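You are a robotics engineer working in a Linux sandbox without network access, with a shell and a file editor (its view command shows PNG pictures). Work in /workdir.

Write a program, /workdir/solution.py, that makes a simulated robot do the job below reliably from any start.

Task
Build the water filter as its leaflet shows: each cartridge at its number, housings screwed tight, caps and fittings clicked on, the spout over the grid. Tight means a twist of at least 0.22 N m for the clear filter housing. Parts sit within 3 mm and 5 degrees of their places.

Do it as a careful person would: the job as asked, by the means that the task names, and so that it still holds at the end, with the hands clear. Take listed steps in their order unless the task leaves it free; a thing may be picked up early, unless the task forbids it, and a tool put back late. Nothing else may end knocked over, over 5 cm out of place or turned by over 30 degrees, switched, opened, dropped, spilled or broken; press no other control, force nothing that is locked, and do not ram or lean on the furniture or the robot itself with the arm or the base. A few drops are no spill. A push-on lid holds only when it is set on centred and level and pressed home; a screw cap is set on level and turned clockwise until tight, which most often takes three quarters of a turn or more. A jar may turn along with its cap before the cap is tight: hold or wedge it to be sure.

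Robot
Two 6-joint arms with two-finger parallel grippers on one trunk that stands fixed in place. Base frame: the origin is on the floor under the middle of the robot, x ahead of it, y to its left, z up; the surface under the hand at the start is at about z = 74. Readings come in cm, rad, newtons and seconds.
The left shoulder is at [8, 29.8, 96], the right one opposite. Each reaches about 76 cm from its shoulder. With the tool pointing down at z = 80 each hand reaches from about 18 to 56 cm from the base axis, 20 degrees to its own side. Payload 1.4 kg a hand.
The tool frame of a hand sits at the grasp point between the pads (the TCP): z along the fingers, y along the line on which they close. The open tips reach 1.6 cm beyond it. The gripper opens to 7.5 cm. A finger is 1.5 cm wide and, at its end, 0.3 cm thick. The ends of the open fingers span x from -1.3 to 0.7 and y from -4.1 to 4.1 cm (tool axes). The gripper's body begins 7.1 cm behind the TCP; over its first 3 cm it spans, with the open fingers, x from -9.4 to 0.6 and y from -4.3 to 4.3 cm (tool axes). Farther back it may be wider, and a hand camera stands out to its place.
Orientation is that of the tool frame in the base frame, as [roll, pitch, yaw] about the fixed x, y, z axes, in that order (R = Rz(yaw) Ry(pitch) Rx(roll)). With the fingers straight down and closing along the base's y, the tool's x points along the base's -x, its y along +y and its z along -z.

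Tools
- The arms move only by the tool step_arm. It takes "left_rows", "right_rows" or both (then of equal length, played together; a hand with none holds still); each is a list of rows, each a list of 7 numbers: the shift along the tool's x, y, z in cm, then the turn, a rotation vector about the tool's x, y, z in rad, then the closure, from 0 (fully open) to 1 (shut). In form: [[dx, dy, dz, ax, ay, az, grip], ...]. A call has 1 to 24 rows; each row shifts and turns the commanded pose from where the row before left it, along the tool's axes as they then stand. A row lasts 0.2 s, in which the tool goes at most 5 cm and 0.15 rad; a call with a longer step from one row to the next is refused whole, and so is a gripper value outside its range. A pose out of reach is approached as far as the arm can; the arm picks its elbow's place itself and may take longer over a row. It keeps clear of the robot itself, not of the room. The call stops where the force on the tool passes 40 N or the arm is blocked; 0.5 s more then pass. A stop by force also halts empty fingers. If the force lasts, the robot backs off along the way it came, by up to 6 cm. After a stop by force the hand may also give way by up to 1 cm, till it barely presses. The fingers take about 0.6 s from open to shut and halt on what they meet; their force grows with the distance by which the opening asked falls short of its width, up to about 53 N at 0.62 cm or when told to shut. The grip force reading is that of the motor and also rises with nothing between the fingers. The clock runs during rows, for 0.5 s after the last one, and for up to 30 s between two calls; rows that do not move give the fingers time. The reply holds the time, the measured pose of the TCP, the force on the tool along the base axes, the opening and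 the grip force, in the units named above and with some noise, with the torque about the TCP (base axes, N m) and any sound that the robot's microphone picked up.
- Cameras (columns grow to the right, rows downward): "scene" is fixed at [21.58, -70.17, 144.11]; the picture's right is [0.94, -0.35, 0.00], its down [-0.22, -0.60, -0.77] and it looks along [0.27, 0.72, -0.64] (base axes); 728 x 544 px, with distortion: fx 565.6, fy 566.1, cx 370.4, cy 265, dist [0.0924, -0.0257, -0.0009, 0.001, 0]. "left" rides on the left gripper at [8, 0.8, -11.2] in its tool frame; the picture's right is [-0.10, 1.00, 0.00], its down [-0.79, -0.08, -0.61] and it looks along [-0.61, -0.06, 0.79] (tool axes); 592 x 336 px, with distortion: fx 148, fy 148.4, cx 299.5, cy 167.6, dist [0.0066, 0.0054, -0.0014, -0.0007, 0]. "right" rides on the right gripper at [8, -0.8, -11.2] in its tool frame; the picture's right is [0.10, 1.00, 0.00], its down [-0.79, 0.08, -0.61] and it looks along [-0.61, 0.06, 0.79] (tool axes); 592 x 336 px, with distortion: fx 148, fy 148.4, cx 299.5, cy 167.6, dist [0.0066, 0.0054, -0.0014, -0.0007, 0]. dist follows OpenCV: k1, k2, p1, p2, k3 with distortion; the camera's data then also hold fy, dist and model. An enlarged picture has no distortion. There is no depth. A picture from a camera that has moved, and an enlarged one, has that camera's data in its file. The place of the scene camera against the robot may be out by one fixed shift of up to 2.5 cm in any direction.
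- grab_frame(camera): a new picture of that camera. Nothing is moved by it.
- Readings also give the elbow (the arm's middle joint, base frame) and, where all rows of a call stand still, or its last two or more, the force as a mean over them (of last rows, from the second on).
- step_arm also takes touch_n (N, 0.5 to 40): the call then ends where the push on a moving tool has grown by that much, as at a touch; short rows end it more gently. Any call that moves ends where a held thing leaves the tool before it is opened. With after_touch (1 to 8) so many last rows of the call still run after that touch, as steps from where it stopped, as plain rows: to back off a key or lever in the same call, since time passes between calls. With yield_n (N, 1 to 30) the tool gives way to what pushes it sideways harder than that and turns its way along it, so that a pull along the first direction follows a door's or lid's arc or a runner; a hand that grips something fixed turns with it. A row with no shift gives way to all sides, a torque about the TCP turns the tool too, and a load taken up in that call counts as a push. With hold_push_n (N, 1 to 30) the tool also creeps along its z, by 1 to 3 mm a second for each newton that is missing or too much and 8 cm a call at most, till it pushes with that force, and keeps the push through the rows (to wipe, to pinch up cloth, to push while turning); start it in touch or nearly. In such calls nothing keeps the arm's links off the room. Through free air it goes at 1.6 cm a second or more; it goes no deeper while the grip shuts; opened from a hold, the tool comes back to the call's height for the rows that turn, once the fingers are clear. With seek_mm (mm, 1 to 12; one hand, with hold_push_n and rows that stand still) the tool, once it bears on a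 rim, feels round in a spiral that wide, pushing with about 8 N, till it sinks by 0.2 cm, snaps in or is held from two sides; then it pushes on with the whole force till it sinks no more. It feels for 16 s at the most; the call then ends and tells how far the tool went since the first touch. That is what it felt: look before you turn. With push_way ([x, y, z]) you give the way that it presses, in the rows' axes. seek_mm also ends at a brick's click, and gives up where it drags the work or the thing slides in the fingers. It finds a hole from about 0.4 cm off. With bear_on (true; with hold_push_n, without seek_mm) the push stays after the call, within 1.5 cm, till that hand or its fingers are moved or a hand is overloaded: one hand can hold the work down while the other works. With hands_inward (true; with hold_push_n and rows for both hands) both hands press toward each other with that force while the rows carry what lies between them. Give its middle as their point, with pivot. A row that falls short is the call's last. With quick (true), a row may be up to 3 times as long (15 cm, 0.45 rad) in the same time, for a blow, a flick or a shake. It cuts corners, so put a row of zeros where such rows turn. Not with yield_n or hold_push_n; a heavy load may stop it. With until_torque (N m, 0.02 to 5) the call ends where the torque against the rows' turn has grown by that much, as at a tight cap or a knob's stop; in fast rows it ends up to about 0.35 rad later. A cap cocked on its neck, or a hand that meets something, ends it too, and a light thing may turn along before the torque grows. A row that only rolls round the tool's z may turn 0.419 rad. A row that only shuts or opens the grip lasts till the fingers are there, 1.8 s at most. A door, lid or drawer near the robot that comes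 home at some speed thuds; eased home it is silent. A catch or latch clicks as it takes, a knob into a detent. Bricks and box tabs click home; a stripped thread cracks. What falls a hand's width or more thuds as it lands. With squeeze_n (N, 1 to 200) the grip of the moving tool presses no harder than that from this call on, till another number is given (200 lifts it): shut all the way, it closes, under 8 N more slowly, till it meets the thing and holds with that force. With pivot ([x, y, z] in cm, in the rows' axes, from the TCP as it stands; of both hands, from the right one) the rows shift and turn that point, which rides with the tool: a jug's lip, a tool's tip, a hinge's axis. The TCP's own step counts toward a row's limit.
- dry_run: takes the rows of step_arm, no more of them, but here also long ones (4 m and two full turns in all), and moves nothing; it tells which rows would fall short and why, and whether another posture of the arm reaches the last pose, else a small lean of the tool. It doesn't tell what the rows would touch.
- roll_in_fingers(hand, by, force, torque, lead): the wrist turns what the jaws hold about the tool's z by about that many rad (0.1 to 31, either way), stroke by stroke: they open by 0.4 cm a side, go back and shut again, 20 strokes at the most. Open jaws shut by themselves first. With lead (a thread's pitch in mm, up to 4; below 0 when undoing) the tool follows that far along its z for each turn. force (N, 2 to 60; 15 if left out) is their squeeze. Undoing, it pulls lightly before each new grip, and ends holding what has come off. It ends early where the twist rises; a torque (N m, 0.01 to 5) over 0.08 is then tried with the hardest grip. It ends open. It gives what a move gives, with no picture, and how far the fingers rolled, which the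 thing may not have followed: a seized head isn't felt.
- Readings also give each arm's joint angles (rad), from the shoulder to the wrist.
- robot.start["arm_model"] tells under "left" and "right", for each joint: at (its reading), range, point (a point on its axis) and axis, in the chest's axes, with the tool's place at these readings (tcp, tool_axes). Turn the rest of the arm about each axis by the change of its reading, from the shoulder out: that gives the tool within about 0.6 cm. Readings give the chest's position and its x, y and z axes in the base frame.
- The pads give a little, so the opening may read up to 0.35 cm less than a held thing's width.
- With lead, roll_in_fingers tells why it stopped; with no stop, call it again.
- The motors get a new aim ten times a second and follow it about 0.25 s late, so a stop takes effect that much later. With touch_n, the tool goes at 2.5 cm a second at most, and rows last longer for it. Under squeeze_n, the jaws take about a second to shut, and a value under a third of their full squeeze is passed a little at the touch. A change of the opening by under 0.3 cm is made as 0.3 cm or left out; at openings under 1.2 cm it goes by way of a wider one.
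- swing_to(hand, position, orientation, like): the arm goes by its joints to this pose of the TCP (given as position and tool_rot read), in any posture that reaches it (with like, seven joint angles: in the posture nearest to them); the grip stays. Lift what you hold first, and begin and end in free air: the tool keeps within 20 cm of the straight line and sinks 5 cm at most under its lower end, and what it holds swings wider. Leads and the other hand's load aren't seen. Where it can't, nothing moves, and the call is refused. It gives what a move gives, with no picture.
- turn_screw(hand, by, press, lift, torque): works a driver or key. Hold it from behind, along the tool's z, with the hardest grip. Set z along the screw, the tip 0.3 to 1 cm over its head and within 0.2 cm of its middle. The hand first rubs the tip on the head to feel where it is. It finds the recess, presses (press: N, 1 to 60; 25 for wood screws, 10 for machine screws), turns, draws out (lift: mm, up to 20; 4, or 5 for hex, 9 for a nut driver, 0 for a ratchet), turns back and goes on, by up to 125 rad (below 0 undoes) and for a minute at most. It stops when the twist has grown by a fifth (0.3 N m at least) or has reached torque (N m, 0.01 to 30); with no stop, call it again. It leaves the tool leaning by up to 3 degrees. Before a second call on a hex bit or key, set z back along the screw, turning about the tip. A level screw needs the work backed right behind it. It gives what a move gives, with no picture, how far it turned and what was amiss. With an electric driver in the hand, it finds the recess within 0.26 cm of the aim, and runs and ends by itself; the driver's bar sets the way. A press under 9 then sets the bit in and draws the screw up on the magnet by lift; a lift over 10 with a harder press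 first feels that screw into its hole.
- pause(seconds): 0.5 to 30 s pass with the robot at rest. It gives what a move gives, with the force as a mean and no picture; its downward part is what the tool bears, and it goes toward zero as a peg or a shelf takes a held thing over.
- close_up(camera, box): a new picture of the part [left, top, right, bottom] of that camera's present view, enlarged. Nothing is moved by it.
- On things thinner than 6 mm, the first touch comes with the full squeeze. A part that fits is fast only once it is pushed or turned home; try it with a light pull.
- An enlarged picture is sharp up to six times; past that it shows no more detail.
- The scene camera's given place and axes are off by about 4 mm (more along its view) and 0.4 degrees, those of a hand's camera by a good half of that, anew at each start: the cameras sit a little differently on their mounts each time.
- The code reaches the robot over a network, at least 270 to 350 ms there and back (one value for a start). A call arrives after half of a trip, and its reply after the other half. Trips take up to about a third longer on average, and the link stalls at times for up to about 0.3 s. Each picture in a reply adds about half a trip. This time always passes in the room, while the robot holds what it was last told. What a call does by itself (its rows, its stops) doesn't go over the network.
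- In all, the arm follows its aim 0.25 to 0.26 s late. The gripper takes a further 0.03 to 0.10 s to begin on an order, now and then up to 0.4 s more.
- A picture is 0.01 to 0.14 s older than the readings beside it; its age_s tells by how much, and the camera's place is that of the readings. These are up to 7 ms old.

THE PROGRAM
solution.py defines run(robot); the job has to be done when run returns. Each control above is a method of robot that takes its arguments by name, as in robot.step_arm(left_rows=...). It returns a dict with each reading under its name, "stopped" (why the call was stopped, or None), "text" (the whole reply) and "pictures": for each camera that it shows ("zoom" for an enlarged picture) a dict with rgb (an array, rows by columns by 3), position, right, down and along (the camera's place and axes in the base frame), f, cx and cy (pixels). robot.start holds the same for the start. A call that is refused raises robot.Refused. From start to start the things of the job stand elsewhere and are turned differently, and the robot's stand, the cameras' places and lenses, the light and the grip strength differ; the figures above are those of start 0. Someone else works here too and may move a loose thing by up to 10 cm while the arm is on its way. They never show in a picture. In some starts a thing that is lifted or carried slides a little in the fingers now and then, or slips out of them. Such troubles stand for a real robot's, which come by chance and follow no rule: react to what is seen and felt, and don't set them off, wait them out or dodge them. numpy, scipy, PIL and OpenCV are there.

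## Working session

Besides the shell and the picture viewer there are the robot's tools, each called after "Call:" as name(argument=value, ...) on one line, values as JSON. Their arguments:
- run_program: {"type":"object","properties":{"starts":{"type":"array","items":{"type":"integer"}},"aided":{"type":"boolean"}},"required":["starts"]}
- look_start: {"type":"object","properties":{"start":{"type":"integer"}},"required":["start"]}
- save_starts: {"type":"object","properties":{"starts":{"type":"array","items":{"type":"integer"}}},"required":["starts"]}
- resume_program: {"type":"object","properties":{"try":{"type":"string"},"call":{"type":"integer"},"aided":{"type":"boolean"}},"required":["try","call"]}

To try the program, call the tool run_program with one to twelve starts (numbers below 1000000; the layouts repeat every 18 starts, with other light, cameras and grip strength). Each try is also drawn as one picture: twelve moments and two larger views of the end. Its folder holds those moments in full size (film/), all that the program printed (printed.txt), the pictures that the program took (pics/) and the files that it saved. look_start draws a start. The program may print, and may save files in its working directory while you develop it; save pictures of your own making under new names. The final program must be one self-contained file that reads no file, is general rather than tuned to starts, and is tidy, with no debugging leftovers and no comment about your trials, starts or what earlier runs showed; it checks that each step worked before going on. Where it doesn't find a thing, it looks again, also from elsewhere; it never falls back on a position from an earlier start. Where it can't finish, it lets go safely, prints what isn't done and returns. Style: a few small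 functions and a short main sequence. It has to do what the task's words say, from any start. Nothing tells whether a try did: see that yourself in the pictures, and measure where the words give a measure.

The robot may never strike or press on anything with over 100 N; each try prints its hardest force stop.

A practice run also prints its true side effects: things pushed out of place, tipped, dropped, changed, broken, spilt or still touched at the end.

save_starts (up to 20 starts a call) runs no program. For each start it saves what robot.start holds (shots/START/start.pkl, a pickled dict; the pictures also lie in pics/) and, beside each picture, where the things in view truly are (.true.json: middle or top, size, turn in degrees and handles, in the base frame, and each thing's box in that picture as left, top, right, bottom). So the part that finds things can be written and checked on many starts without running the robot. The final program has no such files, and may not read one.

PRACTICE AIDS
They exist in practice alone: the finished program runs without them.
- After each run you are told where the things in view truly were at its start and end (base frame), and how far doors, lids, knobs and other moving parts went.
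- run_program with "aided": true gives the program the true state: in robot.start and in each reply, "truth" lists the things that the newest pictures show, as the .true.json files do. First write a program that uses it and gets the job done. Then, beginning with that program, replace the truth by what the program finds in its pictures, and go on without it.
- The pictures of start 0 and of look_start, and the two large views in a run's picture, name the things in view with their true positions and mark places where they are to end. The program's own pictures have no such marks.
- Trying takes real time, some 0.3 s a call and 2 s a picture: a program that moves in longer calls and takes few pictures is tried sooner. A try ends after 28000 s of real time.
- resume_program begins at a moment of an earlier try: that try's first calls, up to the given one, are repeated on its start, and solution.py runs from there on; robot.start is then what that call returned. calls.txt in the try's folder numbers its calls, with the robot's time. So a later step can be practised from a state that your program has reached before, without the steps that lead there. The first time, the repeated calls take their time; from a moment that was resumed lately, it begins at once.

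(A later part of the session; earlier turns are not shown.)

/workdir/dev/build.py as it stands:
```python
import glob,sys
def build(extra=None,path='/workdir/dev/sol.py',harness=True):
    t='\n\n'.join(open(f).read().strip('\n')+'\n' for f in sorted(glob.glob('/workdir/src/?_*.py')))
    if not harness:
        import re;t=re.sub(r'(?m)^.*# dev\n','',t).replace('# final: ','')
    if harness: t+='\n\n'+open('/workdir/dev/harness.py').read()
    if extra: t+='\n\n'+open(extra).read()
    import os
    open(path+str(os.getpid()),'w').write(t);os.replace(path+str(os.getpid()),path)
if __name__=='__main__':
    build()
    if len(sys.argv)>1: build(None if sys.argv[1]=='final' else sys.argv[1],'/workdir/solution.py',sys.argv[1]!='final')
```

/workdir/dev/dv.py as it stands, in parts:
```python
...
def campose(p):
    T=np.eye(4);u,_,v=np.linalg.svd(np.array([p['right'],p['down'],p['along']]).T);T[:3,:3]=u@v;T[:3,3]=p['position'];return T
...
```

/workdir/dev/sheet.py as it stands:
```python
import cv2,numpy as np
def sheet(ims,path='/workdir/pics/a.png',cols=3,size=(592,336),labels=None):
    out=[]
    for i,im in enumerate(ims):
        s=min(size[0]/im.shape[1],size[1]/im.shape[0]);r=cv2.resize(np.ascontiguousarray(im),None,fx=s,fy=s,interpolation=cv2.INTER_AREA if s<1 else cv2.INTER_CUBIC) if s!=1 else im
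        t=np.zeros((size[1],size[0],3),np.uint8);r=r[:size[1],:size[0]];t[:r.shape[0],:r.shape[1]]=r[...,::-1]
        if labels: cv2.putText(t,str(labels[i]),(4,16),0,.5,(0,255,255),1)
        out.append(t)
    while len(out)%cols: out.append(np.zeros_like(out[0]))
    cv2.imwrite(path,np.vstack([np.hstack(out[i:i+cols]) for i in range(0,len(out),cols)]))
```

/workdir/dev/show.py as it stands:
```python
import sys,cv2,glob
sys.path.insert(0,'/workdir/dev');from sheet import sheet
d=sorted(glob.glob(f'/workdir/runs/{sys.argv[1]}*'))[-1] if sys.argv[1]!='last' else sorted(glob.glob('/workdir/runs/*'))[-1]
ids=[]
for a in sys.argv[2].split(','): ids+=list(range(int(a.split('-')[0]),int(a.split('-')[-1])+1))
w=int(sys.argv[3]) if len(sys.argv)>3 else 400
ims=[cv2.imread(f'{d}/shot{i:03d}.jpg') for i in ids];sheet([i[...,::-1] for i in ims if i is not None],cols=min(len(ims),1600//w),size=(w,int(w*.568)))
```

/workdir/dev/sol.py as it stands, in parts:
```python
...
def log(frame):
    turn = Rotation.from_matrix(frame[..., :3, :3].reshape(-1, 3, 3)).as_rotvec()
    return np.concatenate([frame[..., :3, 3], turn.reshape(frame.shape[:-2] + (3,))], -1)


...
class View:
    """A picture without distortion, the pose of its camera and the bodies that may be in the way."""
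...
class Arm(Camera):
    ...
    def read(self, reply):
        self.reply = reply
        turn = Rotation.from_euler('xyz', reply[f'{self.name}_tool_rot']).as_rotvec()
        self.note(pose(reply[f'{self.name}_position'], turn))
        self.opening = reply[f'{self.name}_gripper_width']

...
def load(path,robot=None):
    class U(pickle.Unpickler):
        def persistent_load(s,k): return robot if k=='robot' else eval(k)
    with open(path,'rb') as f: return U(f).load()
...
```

Call:
run_program(starts=[1,3,4,6,9,15])

```text
start 1: the program ran to its end; ended at 981 s after 412 calls; force stops 0; side effects: none; picture: runs/030_start1/film.png
truly, at the start (base frame, cm): red seal ring middle [52.1, -27.9, 76.0], turned -90.0 degrees; white filter cartridge middle [39.2, 25.2, 79.1], turned -78.0 degrees; red seal ring middle [52.0, -36.3, 76.0], turned -90.0 degrees; black filter cartridge middle [31.2, 18.8, 79.1], turned 24.0 degrees; red seal ring middle [52.0, -44.7, 76.0], turned -90.0 degrees; orange filter cartridge middle [37.4, 9.3, 79.1], turned -101.0 degrees; grey drip dish middle [27.1, -6.5, 74.8], turned 23.0 degrees; steel drip grid middle [26.8, -35.0, 75.1], turned 144.0 degrees; blue end cap middle [26.8, 9.5, 74.7], turned -100.0 degrees; clear filter housing middle [50.4, 10.3, 76.9], turned 43.0 degrees; blue end cap middle [24.8, 16.0, 74.7], turned 165.0 degrees; clear filter housing middle [52.4, 20.6, 79.8], turned -81.0 degrees; blue end cap middle [26.7, 25.4, 74.7], turned 53.0 degrees; clear filter housing middle [51.5, 28.3, 79.8], turned -90.0 degrees; curved spout middle [40.4, -26.6, 75.2], turned -133.0 degrees; black flow knob middle [26.6, -27.0, 75.2], turned 45.0 degrees
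truly, at the end (base frame, cm): red seal ring middle [52.1, -27.9, 76.0], turned -90.0 degrees; white filter cartridge middle [39.2, 25.2, 79.1], turned -78.0 degrees; red seal ring middle [52.0, -36.3, 76.0], turned -90.0 degrees; black filter cartridge middle [31.2, 18.8, 79.1], turned 24.0 degrees; red seal ring middle [52.0, -44.7, 76.0], turned -90.0 degrees; orange filter cartridge middle [37.4, 9.3, 79.1], turned -101.0 degrees; grey drip dish middle [38.9, -5.4, 78.2], turned -90.0 degrees; steel drip grid middle [38.9, -5.4, 78.9], turned -90.0 degrees; blue end cap middle [26.8, 9.5, 74.7], turned -100.0 degrees; clear filter housing middle [50.4, 10.3, 76.9], turned 43.0 degrees; blue end cap middle [24.8, 16.0, 74.7], turned 165.0 degrees; clear filter housing middle [52.4, 20.6, 79.8], turned -81.0 degrees; blue end cap middle [26.7, 25.4, 74.7], turned 53.0 degrees; clear filter housing middle [51.5, 28.3, 79.8], turned -90.0 degrees; curved spout middle [40.4, -26.6, 75.2], turned -133.0 degrees; black flow knob middle [26.6, -27.0, 75.2], turned 45.0 degrees
grid: it does not go in
grid: it does not go in
elbow: the arm did not get there
elbow: the arm did not get there
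elbow: the arm did not get there
elbow: the arm did not get there
elbow: the arm did not get there
elbow: the arm did not get there
elbow: the arm did not get there
Not done: elbow, knob, spout

start 3: the program ran to its end; ended at 337 s after 150 calls; force stops 0; side effects: none; picture: runs/030_start3/film.png
truly, at the start (base frame, cm): red seal ring middle [47.0, -7.9, 76.0], turned -90.0 degrees; white filter cartridge middle [33.4, 41.5, 79.1], turned 36.0 degrees; red seal ring middle [47.0, -16.3, 76.0], turned -90.0 degrees; black filter cartridge middle [32.2, 48.4, 79.1], turned 141.0 degrees; red seal ring middle [47.0, -24.7, 76.0], turned -90.0 degrees; orange filter cartridge middle [33.9, 30.2, 79.1], turned 49.0 degrees; grey drip dish middle [21.3, -13.7, 74.8], turned -64.0 degrees; steel drip grid middle [28.8, -27.0, 75.1], turned -17.0 degrees; blue end cap middle [24.1, 31.0, 74.7], turned 81.0 degrees; clear filter housing middle [48.6, 31.3, 76.9], turned 47.0 degrees; blue end cap middle [22.1, 37.5, 74.7], turned 76.0 degrees; clear filter housing middle [51.1, 39.7, 79.8], turned -103.0 degrees; blue end cap middle [18.0, 44.3, 74.7], turned -35.0 degrees; clear filter housing middle [48.5, 50.2, 76.9], turned -27.0 degrees; curved spout middle [36.8, -4.8, 75.4], turned 69.0 degrees; black flow knob middle [51.5, 1.2, 75.2], turned 87.0 degrees
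truly, at the end (base frame, cm): red seal ring middle [47.0, -7.9, 76.0], turned -90.0 degrees; white filter cartridge middle [33.4, 41.5, 79.1], turned 36.0 degrees; red seal ring middle [47.0, -16.3, 76.0], turned -90.0 degrees; black filter cartridge middle [32.2, 48.4, 79.1], turned 141.0 degrees; red seal ring middle [47.0, -24.7, 76.0], turned -90.0 degrees; orange filter cartridge middle [33.9, 30.2, 79.1], turned 49.0 degrees; grey drip dish middle [34.0, 14.6, 78.2], turned 90.0 degrees; steel drip grid middle [28.8, -27.0, 75.1], turned -17.0 degrees; blue end cap middle [24.1, 31.0, 74.7], turned 81.0 degrees; clear filter housing middle [48.6, 31.3, 76.9], turned 47.0 degrees; blue end cap middle [22.1, 37.5, 74.7], turned 76.0 degrees; clear filter housing middle [51.1, 39.7, 79.8], turned -103.0 degrees; blue end cap middle [18.0, 44.3, 74.7], turned -35.0 degrees; clear filter housing middle [48.5, 50.2, 76.9], turned -27.0 degrees; curved spout middle [36.8, -4.8, 75.4], turned 69.0 degrees; black flow knob middle [51.5, 1.2, 75.2], turned 87.0 degrees
grid: there is no way to hold it
grid: there is no way to hold it
grid: there is no way to hold it
grid: there is no way to hold it
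grid: there is no way to hold it
grid: there is no way to hold it
grid: there is no way to hold it
Not done: grid, elbow, knob, spout

start 4: the program ran to its end; ended at 1679 s after 720 calls; force stops 0; side effects: filter spout on the floor; picture: runs/030_start4/film.png
truly, at the start (base frame, cm): red seal ring middle [52.0, -7.9, 76.0], turned -90.0 degrees; white filter cartridge middle [37.3, 31.0, 79.1], turned 129.0 degrees; red seal ring middle [52.0, -16.3, 76.0], turned -90.0 degrees; black filter cartridge middle [31.2, 45.1, 79.1], turned 121.0 degrees; red seal ring middle [52.0, -24.7, 76.0], turned -90.0 degrees; orange filter cartridge middle [25.8, 21.0, 79.1], turned -179.0 degrees; grey drip dish middle [27.6, 6.8, 74.8], turned -156.0 degrees; steel drip grid middle [26.0, -20.0, 75.1], turned -157.0 degrees; blue end cap middle [24.1, 30.1, 74.7], turned -41.0 degrees; clear filter housing middle [55.0, 30.1, 79.8], turned -76.0 degrees; blue end cap middle [25.3, 37.3, 74.7], turned -91.0 degrees; clear filter housing middle [50.4, 40.1, 76.9], turned 22.0 degrees; blue end cap middle [23.8, 45.5, 74.7], turned 50.0 degrees; clear filter housing middle [60.5, 46.1, 79.8], turned -75.0 degrees; curved spout middle [40.6, -15.5, 75.2], turned 22.0 degrees; black flow knob middle [27.1, -2.6, 75.2], turned -149.0 degrees
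truly, at the end (base frame, cm): red seal ring middle [52.0, -7.9, 76.0], turned -90.0 degrees; white filter cartridge middle [37.3, 31.0, 79.1], turned 129.0 degrees; red seal ring middle [52.0, -16.3, 76.0], turned -90.0 degrees; black filter cartridge middle [31.2, 45.1, 79.1], turned 121.0 degrees; red seal ring middle [52.0, -24.7, 76.0], turned -90.0 degrees; orange filter cartridge middle [25.8, 21.0, 79.1], turned -179.0 degrees; grey drip dish middle [39.0, 14.6, 78.2], turned 90.0 degrees; steel drip grid middle [39.0, 14.6, 78.9], turned -90.0 degrees; blue end cap middle [24.1, 30.1, 74.7], turned -41.0 degrees; clear filter housing middle [55.0, 30.1, 79.8], turned -76.0 degrees; blue end cap middle [25.3, 37.3, 74.7], turned -91.0 degrees; clear filter housing middle [50.4, 40.1, 76.9], turned 22.0 degrees; blue end cap middle [23.8, 45.5, 74.7], turned 50.0 degrees; clear filter housing middle [60.5, 46.1, 79.8], turned -75.0 degrees; curved spout middle [-3.0, -78.2, 1.2], turned 145.0 degrees; black flow knob middle [38.9, 6.5, 78.6], turned 173.0 degrees
grid: it does not go in
elbow: it does not sit right
elbow: it does not sit right
spout: the fingers did not close on it
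spout: there is no way to hold it
spout: it is not found
spout: there is no way to hold it
spout: there is no way to hold it
spout: there is no way to hold it
spout: there is no way to hold it
Not done: spout

start 6: the program ran to its end; ended at 95 s after 62 calls; force stops 0; side effects: none; picture: runs/030_start6/film.png
truly, at the start (base frame, cm): red seal ring middle [51.5, -7.1, 76.0], turned -89.0 degrees; white filter cartridge middle [45.8, 41.7, 79.1], turned -22.0 degrees; red seal ring middle [51.6, -15.5, 76.0], turned -89.0 degrees; black filter cartridge middle [38.4, 47.5, 79.1], turned 32.0 degrees; red seal ring middle [51.8, -23.9, 76.0], turned -89.0 degrees; orange filter cartridge middle [29.3, 23.4, 79.1], turned 22.0 degrees; grey drip dish middle [25.5, -8.0, 74.8], turned 113.0 degrees; steel drip grid middle [32.3, -20.3, 75.1], turned 70.0 degrees; blue end cap middle [24.8, 34.4, 74.7], turned 111.0 degrees; clear filter housing middle [55.0, 31.2, 76.9], turned 46.0 degrees; blue end cap middle [31.8, 36.8, 74.7], turned 9.0 degrees; clear filter housing middle [42.6, 32.7, 79.8], turned -89.0 degrees; blue end cap middle [24.7, 48.0, 74.7], turned -59.0 degrees; clear filter housing middle [61.6, 45.0, 76.9], turned -143.0 degrees; curved spout middle [38.2, -6.0, 75.7], turned 41.0 degrees; black flow knob middle [65.1, -11.3, 75.2], turned 112.0 degrees
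truly, at the end (base frame, cm): red seal ring middle [51.5, -7.1, 76.0], turned -89.0 degrees; white filter cartridge middle [45.8, 41.7, 79.1], turned -22.0 degrees; red seal ring middle [51.6, -15.5, 76.0], turned -89.0 degrees; black filter cartridge middle [38.4, 47.5, 79.1], turned 32.0 degrees; red seal ring middle [51.8, -23.9, 76.0], turned -89.0 degrees; orange filter cartridge middle [29.3, 23.4, 79.1], turned 22.0 degrees; grey drip dish middle [25.5, -8.0, 74.8], turned 113.0 degrees; steel drip grid middle [32.3, -20.3, 75.1], turned 70.0 degrees; blue end cap middle [24.8, 34.4, 74.7], turned 111.0 degrees; clear filter housing middle [55.0, 31.2, 76.9], turned 46.0 degrees; blue end cap middle [31.8, 36.8, 74.7], turned 9.0 degrees; clear filter housing middle [42.6, 32.7, 79.8], turned -89.0 degrees; blue end cap middle [24.7, 48.0, 74.7], turned -59.0 degrees; clear filter housing middle [61.6, 45.0, 76.9], turned -143.0 degrees; curved spout middle [38.2, -6.0, 75.7], turned 41.0 degrees; black flow knob middle [65.1, -11.3, 75.2], turned 112.0 degrees
the base is not found
Not done: dish, grid, elbow, knob, spout

start 9: the program ran to its end; ended at 394 s after 184 calls; force stops 0; side effects: none; picture: runs/030_start9/film.png
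truly, at the start (base frame, cm): red seal ring middle [48.9, -18.0, 76.0], turned -96.0 degrees; white filter cartridge middle [36.2, 32.1, 79.1], turned 130.0 degrees; red seal ring middle [48.1, -26.3, 76.0], turned -96.0 degrees; black filter cartridge middle [44.1, 32.1, 79.1], turned -110.0 degrees; red seal ring middle [47.3, -34.7, 76.0], turned -96.0 degrees; orange filter cartridge middle [30.9, 22.7, 79.1], turned 165.0 degrees; grey drip dish middle [21.1, -9.9, 74.8], turned 59.0 degrees; steel drip grid middle [35.0, -37.6, 75.1], turned -173.0 degrees; blue end cap middle [21.4, 9.1, 74.7], turned 67.0 degrees; clear filter housing middle [42.9, 21.6, 76.9], turned -154.0 degrees; blue end cap middle [20.3, 26.1, 74.7], turned -80.0 degrees; clear filter housing middle [55.2, 28.3, 76.9], turned 165.0 degrees; blue end cap middle [27.2, 37.3, 74.7], turned 39.0 degrees; clear filter housing middle [59.3, 41.4, 76.9], turned -46.0 degrees; curved spout middle [38.4, -21.8, 75.9], turned -136.0 degrees; black flow knob middle [24.1, -18.5, 75.2], turned 157.0 degrees
truly, at the end (base frame, cm): red seal ring middle [48.9, -18.0, 76.0], turned -96.0 degrees; white filter cartridge middle [36.2, 32.1, 79.1], turned 130.0 degrees; red seal ring middle [48.1, -26.3, 76.0], turned -96.0 degrees; black filter cartridge middle [44.1, 32.1, 79.1], turned -110.0 degrees; red seal ring middle [47.3, -34.7, 76.0], turned -96.0 degrees; orange filter cartridge middle [30.9, 22.7, 79.1], turned 165.0 degrees; grey drip dish middle [33.9, 4.8, 78.2], turned -90.0 degrees; steel drip grid middle [35.0, -37.6, 75.1], turned -173.0 degrees; blue end cap middle [21.4, 9.1, 74.7], turned 67.0 degrees; clear filter housing middle [42.9, 21.6, 76.9], turned -154.0 degrees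; blue end cap middle [20.3, 26.1, 74.7], turned -80.0 degrees; clear filter housing middle [55.2, 28.3, 76.9], turned 165.0 degrees; blue end cap middle [27.2, 37.3, 74.7], turned 39.0 degrees; clear filter housing middle [59.3, 41.4, 76.9], turned -46.0 degrees; curved spout middle [38.4, -21.8, 75.9], turned -136.0 degrees; black flow knob middle [24.1, -18.5, 75.2], turned 157.0 degrees
grid: there is no way to hold it
grid: there is no way to hold it
grid: there is no way to hold it
grid: there is no way to hold it
grid: there is no way to hold it
grid: there is no way to hold it
grid: there is no way to hold it
Not done: grid, elbow, knob, spout

start 15: the program ran to its end; ended at 2763 s after 1161 calls; force stops 0; side effects: none; picture: runs/030_start15/film.png
truly, at the start (base frame, cm): red seal ring middle [62.1, -18.5, 76.0], turned -90.0 degrees; white filter cartridge middle [47.0, 27.3, 79.1], turned 1.0 degrees; red seal ring middle [62.1, -26.9, 76.0], turned -90.0 degrees; black filter cartridge middle [53.3, 32.4, 79.1], turned 33.0 degrees; red seal ring middle [62.2, -35.3, 76.0], turned -90.0 degrees; orange filter cartridge middle [53.1, 24.4, 79.1], turned 62.0 degrees; grey drip dish middle [37.3, -19.7, 74.8], turned -24.0 degrees; steel drip grid middle [47.8, -35.9, 75.1], turned -44.0 degrees; blue end cap middle [35.0, 15.1, 74.7], turned 13.0 degrees; clear filter housing middle [63.3, 21.2, 76.9], turned 16.0 degrees; blue end cap middle [35.6, 25.5, 74.7], turned -22.0 degrees; clear filter housing middle [65.8, 29.5, 76.9], turned 129.0 degrees; blue end cap middle [40.1, 31.4, 74.7], turned -99.0 degrees; clear filter housing middle [66.9, 42.4, 76.9], turned -48.0 degrees; curved spout middle [48.3, -21.1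, 75.7], turned 96.0 degrees; black flow knob middle [36.1, -32.6, 75.2], turned 81.0 degrees
truly, at the end (base frame, cm): red seal ring middle [62.1, -18.5, 76.0], turned -90.0 degrees; white filter cartridge middle [47.0, 27.3, 79.1], turned 1.0 degrees; red seal ring middle [62.1, -26.9, 76.0], turned -90.0 degrees; black filter cartridge middle [53.3, 32.4, 79.1], turned 33.0 degrees; red seal ring middle [62.2, -35.3, 76.0], turned -90.0 degrees; orange filter cartridge middle [53.1, 24.4, 79.1], turned 62.0 degrees; grey drip dish middle [48.4, 3.8, 78.2], turned -90.0 degrees; steel drip grid middle [48.4, 3.8, 79.0], turned 89.0 degrees; blue end cap middle [35.0, 15.1, 74.7], turned 13.0 degrees; clear filter housing middle [63.3, 21.2, 76.9], turned 16.0 degrees; blue end cap middle [35.6, 25.5, 74.7], turned -22.0 degrees; clear filter housing middle [65.8, 29.5, 76.9], turned 129.0 degrees; blue end cap middle [40.1, 31.4, 74.7], turned -99.0 degrees; clear filter housing middle [66.9, 42.4, 76.9], turned -48.0 degrees; curved spout middle [29.7, -22.8, 69.7], turned 0.0 degrees; black flow knob middle [48.3, -4.5, 78.6], turned -178.0 degrees
dish: it does not go in
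elbow: it does not sit right
elbow: the base is not seen where it should be
elbow: the base is not seen where it should be
elbow: it does not sit right
spout: it is not seen where it should be
spout: it is not found
spout: it is not found
spout: it is not found
spout: it is not found
spout: there is no way to hold it
spout: there is no way to hold it
Not done: spout
```

```bash
cd /workdir/runs; sed -n '14,28p' /tmp/top.log | cut -c1-100; grep -H wall 030*/trace.txt | awk -F: '{a[$1]=$0} END{for(k in a) print a[k]}' | cut -c1-140; echo; cat 030_start6/trace.txt | cut -c1-130
```

```text
    7 root       0 -20       0      0      0 I   0.0   0.0   0:00.00 kworker/R+
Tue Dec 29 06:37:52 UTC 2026
MiB Mem :   3984.7 total,   2999.5 free,    846.3 used,    377.5 buff/cache     
MiB Swap:      0.0 total,      0.0 free,      0.0 used.   3138.5 avail Mem 

  PID USER      PR  NI    VIRT    RES    SHR S  %CPU  %MEM     TIME+ COMMAND
 6709 agent     20   0  462288 145588  59464 R  71.8   3.6   0:06.30 python3.13
 6736 agent     20   0  437008 120412  59432 R  71.8   3.0   0:05.25 python3.13
 6715 agent     20   0  448568 131952  59564 S  43.1   3.2   0:05.72 python3.13
    1 root      10 -10   74596  20240  10132 S   4.8   0.5   1:41.05 process_a+
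    2 root      20   0       0      0      0 S   0.0   0.0   0:00.00 kthreadd
    3 root      20   0       0      0      0 S   0.0   0.0   0:00.00 pool_work+
    4 root       0 -20       0      0      0 I   0.0   0.0   0:00.00 kworker/R+
    5 root       0 -20       0      0      0 I   0.0   0.0   0:00.00 kworker/R+
    6 root       0 -20       0      0      0 I   0.0   0.0   0:00.00 kworker/R+
030_start9/trace.txt:   wall 9.6 cpu 2.5 {'step_arm': 3.2, 'close_up': 1.9} MB 356
030_start15/trace.txt:   wall 74.0 cpu 27.3 {'step_arm': 34.4, 'close_up': 9.8} MB 365
030_start3/trace.txt:   wall 8.5 cpu 2.2 {'step_arm': 3.1, 'close_up': 1.1} MB 356
030_start4/trace.txt:   wall 39.5 cpu 11.1 {'step_arm': 20.5, 'close_up': 5.8} MB 367
030_start1/trace.txt:   wall 22.5 cpu 3.9 {'step_arm': 12.7, 'close_up': 3.8} MB 355

  find base #0  sup 0.77 n 1021 d [  5.2  -2.9 -10. ] mm tilt 4.6
  find base #1  sup 0.15 n 204 d [-34.9  -7.7 -24.1] mm tilt 1.1
  find base #2  sup 0.36 n 494 d [-55.1  -1.7 -13.8] mm tilt 4.2
  find base #3  sup 0.27 n 324 d [25.7  9.  29.6] mm tilt 2.9
  find base #4  sup 0.30 n 309 d [-18.  -18.5  53.8] mm tilt 5.5
  find base #5  sup 0.29 n 370 d [ 2.9 42.5  2.8] mm tilt 8.0
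  find base #6  sup 0.35 n 300 d [ 25.  -11.5  38.8] mm tilt 8.2
  find base #7  sup 0.39 n 563 d [-49.6  -7.4 -15.4] mm tilt 2.3
  find base #8  sup 0.28 n 274 d [  3.5 -17.9  28.3] mm tilt 2.9
  find base #9  sup 0.25 n 311 d [-13.1 -14.1  18.9] mm tilt 6.2
  find base #10  sup 0.27 n 305 d [ 1.5 -7.2 31.6] mm tilt 3.7
  find base #11  sup 0.18 n 161 d [-36.5 -29.7 -21.6] mm tilt 8.0
  find base #12  sup 0.31 n 428 d [-63.4 -15.4  -1.9] mm tilt 3.9
  find base #13  sup 0.19 n 243 d [ 12.2 -11.1   6.4] mm tilt 13.5
  find base #14  sup 0.16 n 191 d [ 4.1  2.  -8.7] mm tilt 5.2
  find base #15  sup 0.23 n 284 d [19.  -4.4  3.2] mm tilt 7.4
  find base #16  sup 0.60 n 14 d [-46.2  46.6  -3.2] mm tilt 4.1
  find base #17  sup 0.37 n 540 d [-50.4  17.5 -25.1] mm tilt 3.1
  find base #18  sup 0.54 n 13 d [-55.7  60.1  -2.4] mm tilt 5.1
  find base #19  sup 0.46 n 51 d [ 26.2 -12.1  -4.1] mm tilt 4.1
  find base #20  sup 0.47 n 182 d [ 83.8 -66.4  26.3] mm tilt 10.7
  find base #21  sup 0.34 n 428 d [-13.1  15.7 -24.8] mm tilt 8.1
  find base #22  sup 0.36 n 468 d [-56.3  10.5 -22.1] mm tilt 3.1
  find base #23  sup 0.30 n 351 d [14.7  9.8 23.6] mm tilt 5.5
  find base #24  sup 0.32 n 397 d [-16.   23.3 -11. ] mm tilt 10.5
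  find base #25  sup 0.30 n 358 d [20.  23.6 24.2] mm tilt 2.7
```

```bash
cd /workdir/dev; python show.py 030_start6 0-7 400; ls ../runs/030_start6/pics | head -40 | tr '\n' ' '
```

```text
000_left.json 000_left.png 000_right.json 000_right.png 000_scene.json 000_scene.png 010_zoom.json 010_zoom.png 011_zoom.json 011_zoom.png 013_zoom.json 013_zoom.png 014_zoom.json 014_zoom.png 017_zoom.json 017_zoom.png 019_zoom.json 019_zoom.png 022_zoom.json 022_zoom.png 025_zoom.json 025_zoom.png 027_zoom.json 027_zoom.png 032_zoom.json 032_zoom.png 033_zoom.json 033_zoom.png 034_zoom.json 034_zoom.png 035_zoom.json 035_zoom.png 036_zoom.json 036_zoom.png 037_zoom.json 037_zoom.png 039_zoom.json 039_zoom.png 041_zoom.json 041_zoom.png 
```

View /workdir/pics/a.png

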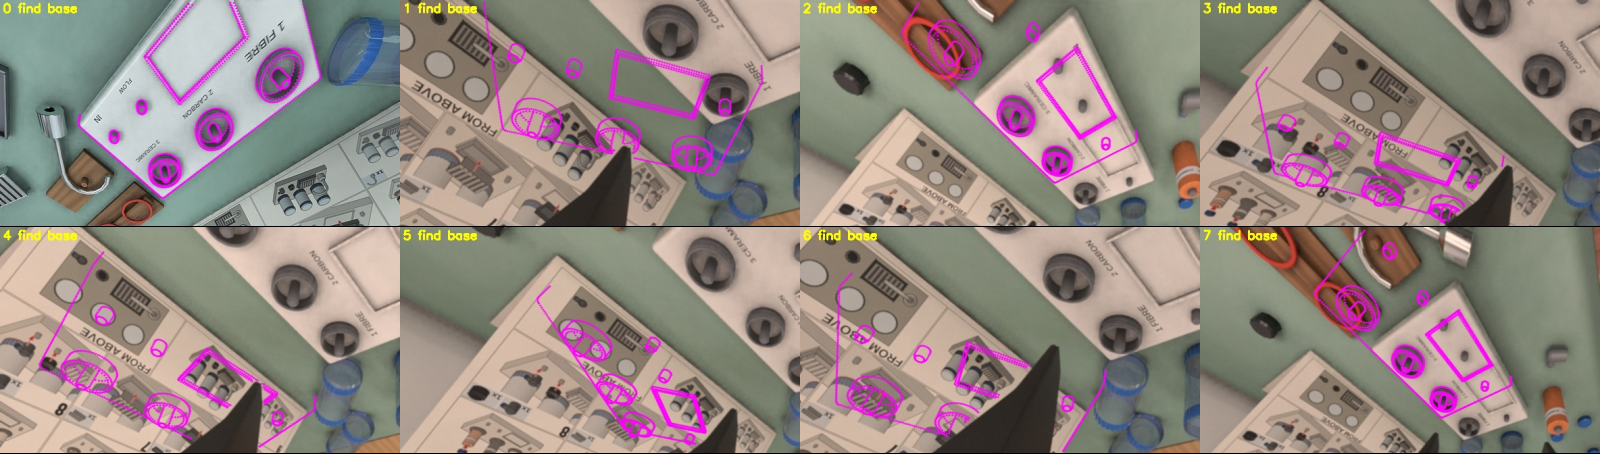

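```bash
cd /workdir/dev; cat > /tmp/t1.py <<'E'
exec(open('/workdir/dev/dv.py').read())
import glob
ims=[]
for f in ['033','042']:
    fs=sorted(glob.glob('/workdir/runs/030_start6/pics/*_zoom.json'));f=[x for x in fs if x.split('/')[-1][:3]>=f][0]
    p=json.load(open(f));p['rgb']=cv2.imread(f[:-4]+'png')[...,::-1].copy();v=View(p,campose(p))
    level=np.log(cv2.GaussianBlur(v.rgb.astype(np.float32),(0,0),.7)+6);tint=np.dstack([level[...,0]-level[...,1],level[...,2]-level[...,1],level.mean(2)])
    print(f,(tint-v.tints)[0,0]);t=v.tints
    white=(norm(t[...,:2]-(.16,.1),axis=2)<.08)&(t[...,2]>-.1)
    ims+=[v.rgb,np.dstack([white*255]*3).astype(np.uint8)]
    for u in [(300,100),(150,150),(100,280),(520,60)]: print(u,t[u[1]-4:u[1]+4,u[0]-4:u[0]+4].mean((0,1)))
sheet(ims,cols=2,size=(592,336))
# table tints over all recent runs
for d in sorted(glob.glob('/workdir/runs/030*')+glob.glob('/workdir/runs/027*')+glob.glob('/workdir/runs/010*')):
    o=[]
    for c in('left','right','scene'):
        rgb=cv2.imread(f'{d}/pics/000_{c}.png')[...,::-1];l=np.log(cv2.GaussianBlur(rgb.astype(np.float32),(0,0),.7)+6);tint=np.dstack([l[...,0]-l[...,1],l[...,2]-l[...,1],l.mean(2)])
        v=View(dict(rgb=rgb,f=1,cx=0,cy=0),np.eye(4));o.append((tint-v.tints)[0,0].round(2))
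    print(d[-11:],*o)
E
python /tmp/t1.py
```

```text
/workdir/runs/030_start6/pics/033_zoom.json [-0.16 -0.1   5.05]
(300, 100) [0.271 0.026 0.058]
(150, 150) [ 0.103 -0.039 -0.144]
(100, 280) [ 0.262  0.019 -0.005]
(520, 60) [ 0.697 -0.115 -0.318]
/workdir/runs/030_start6/pics/042_zoom.json [-0.16 -0.1   5.05]
(300, 100) [ 0.1   -0.044 -0.317]
(150, 150) [ 0.155 -0.021 -0.042]
(100, 280) [0.255 0.022 0.059]
(520, 60) [ 0.276  0.065 -0.913]
010_start10 [-0.15 -0.1   5.01] [-0.2  -0.06  5.04] [-0.13 -0.13  5.18]
010_start11 [-0.14 -0.13  5.17] [-0.14 -0.12  5.19] [-0.13 -0.14  5.08]
010_start12 [-0.15 -0.13  5.08] [-0.13 -0.14  4.89] [-0.12 -0.14  5.06]
010_start13 [-0.17 -0.1   5.09] [-0.13 -0.11  5.05] [-0.15 -0.1   4.97]
010_start14 [-0.15 -0.1   5.18] [-0.16 -0.1   5.11] [-0.16 -0.1   5.21]
010_start15 [-0.19 -0.02  5.06] [-0.2  -0.04  5.16] [-0.19 -0.04  5.2 ]
010_start16 [-0.17 -0.08  4.99] [-0.16 -0.09  5.02] [-0.13 -0.12  4.95]
010_start17 [-0.17 -0.1   4.76] [-0.12 -0.1   4.88] [-0.11 -0.11  4.89]
/010_start3 [-0.17 -0.09  5.07] [-0.14 -0.11  4.99] [-0.21 -0.08  5.  ]
/010_start9 [-0.17 -0.1   5.01] [-0.18 -0.1   5.  ] [-0.17 -0.09  5.08]
/027_start0 [-0.18 -0.06  5.02] [-0.17 -0.07  5.1 ] [-0.16 -0.08  5.07]
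027_start17 [-0.17 -0.1   4.76] [-0.12 -0.1   4.88] [-0.11 -0.11  4.89]
/027_start2 [-0.13 -0.12  4.99] [-0.16 -0.06  5.2 ] [-0.15 -0.12  5.03]
/027_start5 [-0.11 -0.15  4.92] [-0.14 -0.14  5.01] [-0.16 -0.15  5.  ]
/030_start1 [-0.17 -0.12  5.07] [-0.18 -0.11  5.01] [-0.16 -0.11  4.98]
030_start15 [-0.19 -0.02  5.06] [-0.2  -0.04  5.16] [-0.19 -0.04  5.2 ]
/030_start3 [-0.17 -0.09  5.07] [-0.14 -0.11  4.99] [-0.21 -0.08  5.  ]
/030_start4 [-0.15 -0.1   5.11] [-0.16 -0.09  5.23] [-0.14 -0.13  5.05]
/030_start6 [-0.21 -0.06  4.98] [-0.16 -0.1   5.05] [-0.19 -0.07  4.87]
/030_start9 [-0.17 -0.1   5.01] [-0.18 -0.1   5.  ] [-0.17 -0.09  5.08]
```

View /workdir/pics/a.png

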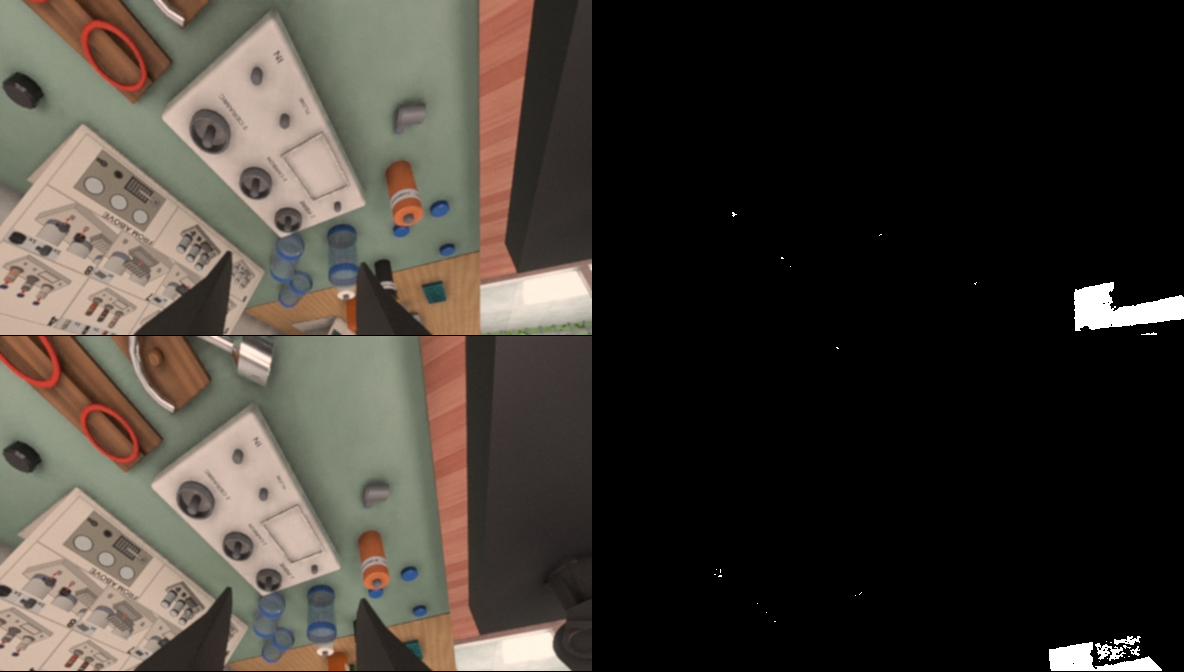

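```bash
cd /workdir/runs; grep -v "stock\|wall" 030_start1/trace.txt | grep -v "base by" | cut -c1-130 | sed -n '3,100p'
```

```text
sights 12 [43.62 -7.47] 0.02
  find base #2  sup 0.76 n 1015 d [-3.6  1.7  5.5] mm tilt 0.5
== 0 dish 0 c 73 t 142.1
  inspect #3 dish sup 0.65 n 236 ov 0.64 d [ 1.2  3.6 -0.2] mm tilt 0.4
  plan right 6.1 3.9  lean 29.0 28.0
  part #5 dish sup 0.62 n 205 d [0.9 3.1 0.9] mm tilt 0.9
   at [-0.65  0.81 -1.58] 
   grasp 0.2 0.22
  part #6 dish sup 0.69 n 183 d [-0.2  1.2  1.8] mm tilt 0.3
  part #10 dish sup 0.60 n 227 d [ 0.1  0.5 -0.1] mm tilt 0.4
   off 2 [-1.66 -2.99 18.99] [-0.   0.5  0.4] c 90
  part #15 dish sup 0.61 n 229 d [-0.2  0.7 -0.5] mm tilt 0.3
   off 0 [ 0.09 -0.87 -1.6 ] [ 0.2  0.1 -0.1] c 94
  part #20 dish sup 0.59 n 183 d [-0.7  0.4 -0.4] mm tilt 0.2
   down [0.19 0.57 2.6 ] [-0.3 -0.7 -0.1] [-2.7, -2.3, 0.7] c 100
  part #25 dish sup 0.60 n 185 d [ 0.3 -0.2  0. ] mm tilt 0.2
   down [0.43 0.65 1.66] [ 0.1 -1.  -0.1] [-1.4, 1.7, 10.5] c 104
  part #30 dish sup 0.58 n 266 d [-0.  -0.2  0.3] mm tilt 0.7
  misfit [0.61 0.57 0.66]
== 1 grid 0 c 109 t 248.0
  inspect #32 grid sup 0.77 n 488 ov 0.62 d [-1.4 -1.5 -1.1] mm tilt 1.0
  plan right 5.01 0.92  lean 1.0 0.0
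  part #34 grid sup 0.74 n 471 d [ 2.9 -0.2 -1.5] mm tilt 1.6
   at [1.44 0.26 0.03] 
   grasp 4.62 4.7
  part #35 grid sup 0.63 n 371 d [-0.1  0.1  0.3] mm tilt 0.4
  part #39 grid sup 0.50 n 413 d [ 1.4  2.7 -3.1] mm tilt 1.2
   off 2 [ 1.85 -2.46 21.88] [ 0.6  0.7 -0. ] c 125
  part #44 grid sup 0.52 n 414 d [ 1.6  0.5 -0.3] mm tilt 1.2
   off 0 [-1.19  0.52 -0.56] [-1.1  0.4 -0.3] c 129
  part #49 grid sup 0.57 n 437 d [-0.9 -0.5  0.6] mm tilt 0.8
   down [0.57 1.27 9.8 ] [   0.     0.3 -179.6] [-3.5, -2.8, 0.1] c 135
  part #54 grid sup 0.57 n 413 d [-0.  -0.4 -0.3] mm tilt 1.1
   down [0.35 1.5  9.42] [  -0.     0.1 -179.8] [-4.2, -3.1, 7.2] c 139
  part #59 grid sup 0.54 n 410 d [ 0.2 -1.2  1.7] mm tilt 0.8
   off 2 [ 0.93 -1.95 19.29] [-1.1 -0.8  0.5] c 144
  part #64 grid sup 0.63 n 452 d [ 0.4 -0.  -0.2] mm tilt 1.2
   off 0 [-1.19  0.9   1.01] [ 0.9  0.4 -0.4] c 148
  part #69 grid sup 0.58 n 414 d [-0.1 -0.1  0.1] mm tilt 1.6
   down [-0.27 -2.24 12.95] [   0.6   -5.1 -179.7] [-1.7, -0.2, -1.0] c 155
  part #74 grid sup 0.59 n 404 d [-0.2 -0.  -0.5] mm tilt 0.3
   down [ 0.81 -0.49 10.09] [ -1.5   6.3 179.7] [0.1, -0.5, 8.8] c 159
  part #79 grid sup 0.59 n 454 d [-0.3 -1.4  1.1] mm tilt 0.5
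   off 2 [ 3.28 -1.16 19.66] [ 0.3 -0.3  0.7] c 165
  part #84 grid sup 0.64 n 483 d [ 0.4  0.3 -0. ] mm tilt 0.6
   off 0 [-0.37 -1.67  0.88] [ 0.6  0.1 -0.1] c 169
  part #89 grid sup 0.61 n 458 d [-0.2 -0.1 -0.4] mm tilt 0.2
   down [-0.1  -0.91 11.06] [ -0.2   0.9 180. ] [-0.1, 0.3, 4.0] c 176
  part #94 grid sup 0.57 n 424 d [-0.3  0.6 -1.4] mm tilt 0.8
   down [ 0.81 -0.45 10.3 ] [ -3.3   3.7 179.9] [3.5, 2.5, 11.8] c 180
!! SETBACK it does not go in c 181
  find base #96  sup 0.70 n 1040 d [-0.6  2.4  3.1] mm tilt 0.1
== 1 grid 1 c 193 t 436.2
  inspect #97 grid sup 0.81 n 545 ov 0.58 d [-3.6  0.2  0.6] mm tilt 2.3
  plan right 5.14 1.06  lean 7.0 7.0
  part #99 grid sup 0.72 n 462 d [ 1.  -0.4 -0.2] mm tilt 0.6
   at [ 0.3  -0.73  0.27] 
   grasp 4.62 4.7
  part #100 grid sup 0.66 n 388 d [ 0.5 -0.7  0.1] mm tilt 0.6
  part #104 grid sup 0.54 n 317 d [ 0.7  0.4 -0.6] mm tilt 1.5
   off 2 [-0.28  1.32 20.38] [ 1.2 -0.8 -0.3] c 210
  part #109 grid sup 0.65 n 391 d [-0.8 -1.4 -0.3] mm tilt 2.0
   off 0 [-1.03 -0.99  1.5 ] [-1.2  0.8 -0. ] c 214
  part #114 grid sup 0.64 n 369 d [ 0.  -0.  -0.2] mm tilt 0.3
   down [-0.64 -1.23 11.58] [-1.   0.7 -0.2] [1.3, 2.9, 3.3] c 219
  part #119 grid sup 0.63 n 364 d [ 0.1  0.2 -0.2] mm tilt 0.1
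   down [-0.31 -1.23 11.54] [-0.7  0.4  0.2] [0.9, 5.1, 11.9] c 223
  part #124 grid sup 0.57 n 346 d [ 0.  -0.1 -0.5] mm tilt 0.9
   off 2 [ 0.83 -4.44 16.6 ] [ 0.1 -0.9  0.4] c 228
  part #129 grid sup 0.65 n 389 d [-0.3 -0.3  0.1] mm tilt 1.4
   off 0 [0.57 1.48 0.99] [-1.   1.3 -0.2] c 233
  part #134 grid sup 0.65 n 375 d [-0.2 -0.2  0.3] mm tilt 0.5
   down [-0.79  0.02 11.86] [-1.3  1.6  0.2] [-3.6, -3.1, -0.8] c 238
  part #140 grid sup 0.60 n 451 d [ 0.2  0.1 -0.4] mm tilt 0.2
   down [-0.99 -0.07 11.5 ] [-2.4  2.1 -0. ] [-1.8, -2.1, 6.8] c 243
  part #145 grid sup 0.62 n 375 d [1.  0.6 0. ] mm tilt 0.9
   off 2 [-0.9   1.44 15.77] [ 0.4 -0.5  0.4] c 248
  part #150 grid sup 0.67 n 394 d [ 0.2  0.2 -0.1] mm tilt 0.4
   off 0 [-0.38 -0.33  2.69] [-0.4  0.2  0.3] c 252
  part #155 grid sup 0.66 n 376 d [ 0.2 -0.  -0.7] mm tilt 0.6
   down [ 0.47 -0.71 11.01] [-0.4  0.4  0.3] [-4.0, -3.1, 0.0] c 257
  part #161 grid sup 0.63 n 453 d [-0.5 -0.3 -0.2] mm tilt 0.3
   down [ 0.4   0.43 10.29] [-1.8  0.8  0.1] [0.7, 0.9, 8.9] c 262
!! SETBACK it does not go in c 263
  find base #163  sup 0.70 n 1044 d [-1.4  0.4  2.9] mm tilt 0.1
== 1 grid 2 c 273 t 617.2
  inspect #164 grid sup 0.72 n 531 ov 0.61 d [-0.6  2.2 -0.5] mm tilt 0.7
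  plan right 5.47 1.38  lean 1.0 0.0
  part #166 grid sup 0.74 n 474 d [ 0.5 -2.8 -0.2] mm tilt 1.2
   at [ 0.64  0.28 -0.42] 
   grasp 4.6 4.7
  part #167 grid sup 0.62 n 372 d [ 0.3 -0.2  0.6] mm tilt 0.5
  part #171 grid sup 0.59 n 489 d [ 1.   0.4 -0.3] mm tilt 1.0
   off 2 [-2.71  2.47 20.85] [ 0.7 -0.1  0.1] c 290
  part #176 grid sup 0.53 n 450 d [-0.5  1.8 -3. ] mm tilt 1.4
   off 0 [ 0.58  0.57 -2.21] [ 0.7 -1.4 -0.3] c 294
  part #181 grid sup 0.60 n 473 d [ 0.9 -2.9  2.9] mm tilt 9.0
   down [ 0.47 -2.76  8.98] [-8.   0.1 -0.2] [3.4, 3.2, 4.5] c 301
```

```bash
cd /workdir/dev; python show.py 030_start1 49,50,54,55,114,115 790; grep -v "stock\|wall" ../runs/030_start1/trace.txt | grep -v "base by" | cut -c1-130 | sed -n '101,122p'; sed -n '/^13[0-9] /p' ../runs/030_start1/calls.log | cut -c1-250
```

```text
  part #186 grid sup 0.56 n 445 d [-0.3  0.4 -0.5] mm tilt 0.8
   down [ 0.45 -3.03  8.92] [-9.2  0.  -0.6] [-5.6, -2.7, 6.1] c 305
  part #191 grid sup 0.54 n 541 d [ 0.2 -1.1  0. ] mm tilt 1.3
   off 2 [ 0.77 -2.1  17.33] [1.3 0.7 0. ] c 311
  part #196 grid sup 0.60 n 579 d [ 0.3  0.8 -0.2] mm tilt 0.3
   off 0 [0.42 1.01 0.4 ] [-0.4 -0.3 -0.3] c 316
  part #201 grid sup 0.58 n 517 d [ 0.1  0.5 -0.7] mm tilt 1.0
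   down [-0.38  0.19  2.98] [ 0.6 -0.5 -0.1] [2.6, 1.6, 3.3] c 321
  part #206 grid sup 0.61 n 750 d [0.1 0.2 2.4] mm tilt 1.2
  misfit [0.63 2.88 1.22]
== 2 elbow 0 c 326 t 726.1
  inspect #208 elbow sup 0.68 n 69 ov 0.62 d [3.2 3.9 2.6] mm tilt 9.0
  plan right 15.72 2.34 station lean 1.0 2.0
  part #210 elbow sup 0.72 n 56 d [-1.8  0.7  1.2] mm tilt 0.7
   at [ 0.24  0.1  -0.22] 
   grasp 3.32 3.44
  part #211 elbow sup 0.92 n 46 d [0.9 1.  0.8] mm tilt 0.3
  inspect #212 elbow sup 0.70 n 113 ov 0.68 d [-2.1  1.3 -0.1] mm tilt 2.6
  plan right 10.06 3.23 station lean 31.0 56.0
!! SETBACK the arm did not get there c 351
  find base #214  sup 0.64 n 1306 d [ 1.  -2.1 -0.5] mm tilt 0.2
== 2 elbow 1 c 357 t 811.1
130 295.8 step_arm right rows 1 {} p [39.26, -5.9, 81.47] F [0.2, -0.3, 0.2] w 4.62 None | 
131 296.8 step_arm right rows 1 {} p [39.24, -5.81, 81.47] F [-2.9, -2.8, -0.2] w 4.62 None | 
132 298.6 step_arm right rows 4 {'touch_n': 10} p [39.28, -5.86, 80.74] F [-3.5, -2.8, 0.1] w 4.62 stopped in row 4 (right hand): the force on the tool changed by as much as was asked; the commanded pose now lies on the row's line, as far along as th
136 319.4 step_arm right rows 3 {'seek_mm': 3, 'hold_push_n': 8} p [39.24, -5.63, 80.6] F [-4.2, -3.1, 7.2] w 4.62 None | the right tool went since the first touch: [-0.03, 0.06, -0.02]
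```

View /workdir/pics/a.png

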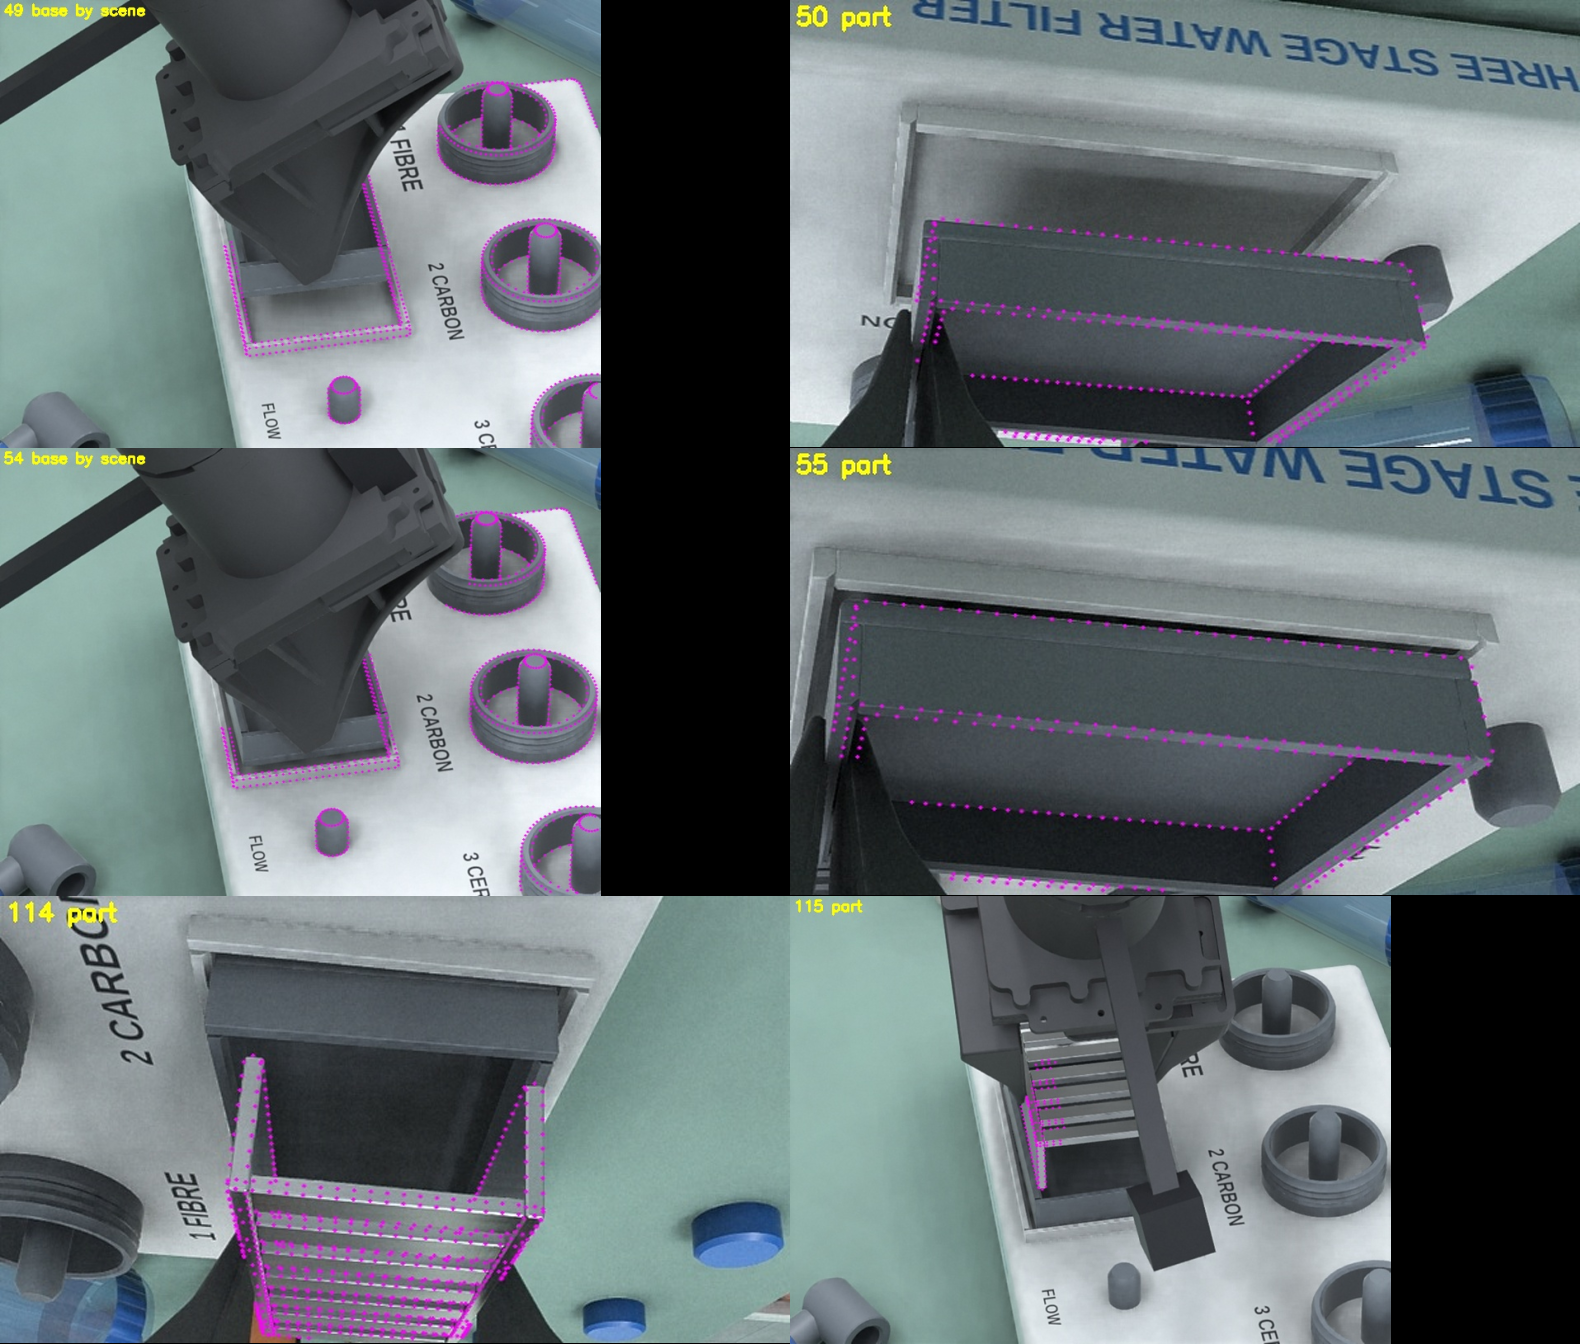

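```bash
cd /workdir/dev; sed -i "s|^d=sorted.*|d='/workdir/runs/'+sys.argv[1]|" show.py; python show.py 030_start1 49,50,54,55,114,115 790
```

```text
(no output)
```

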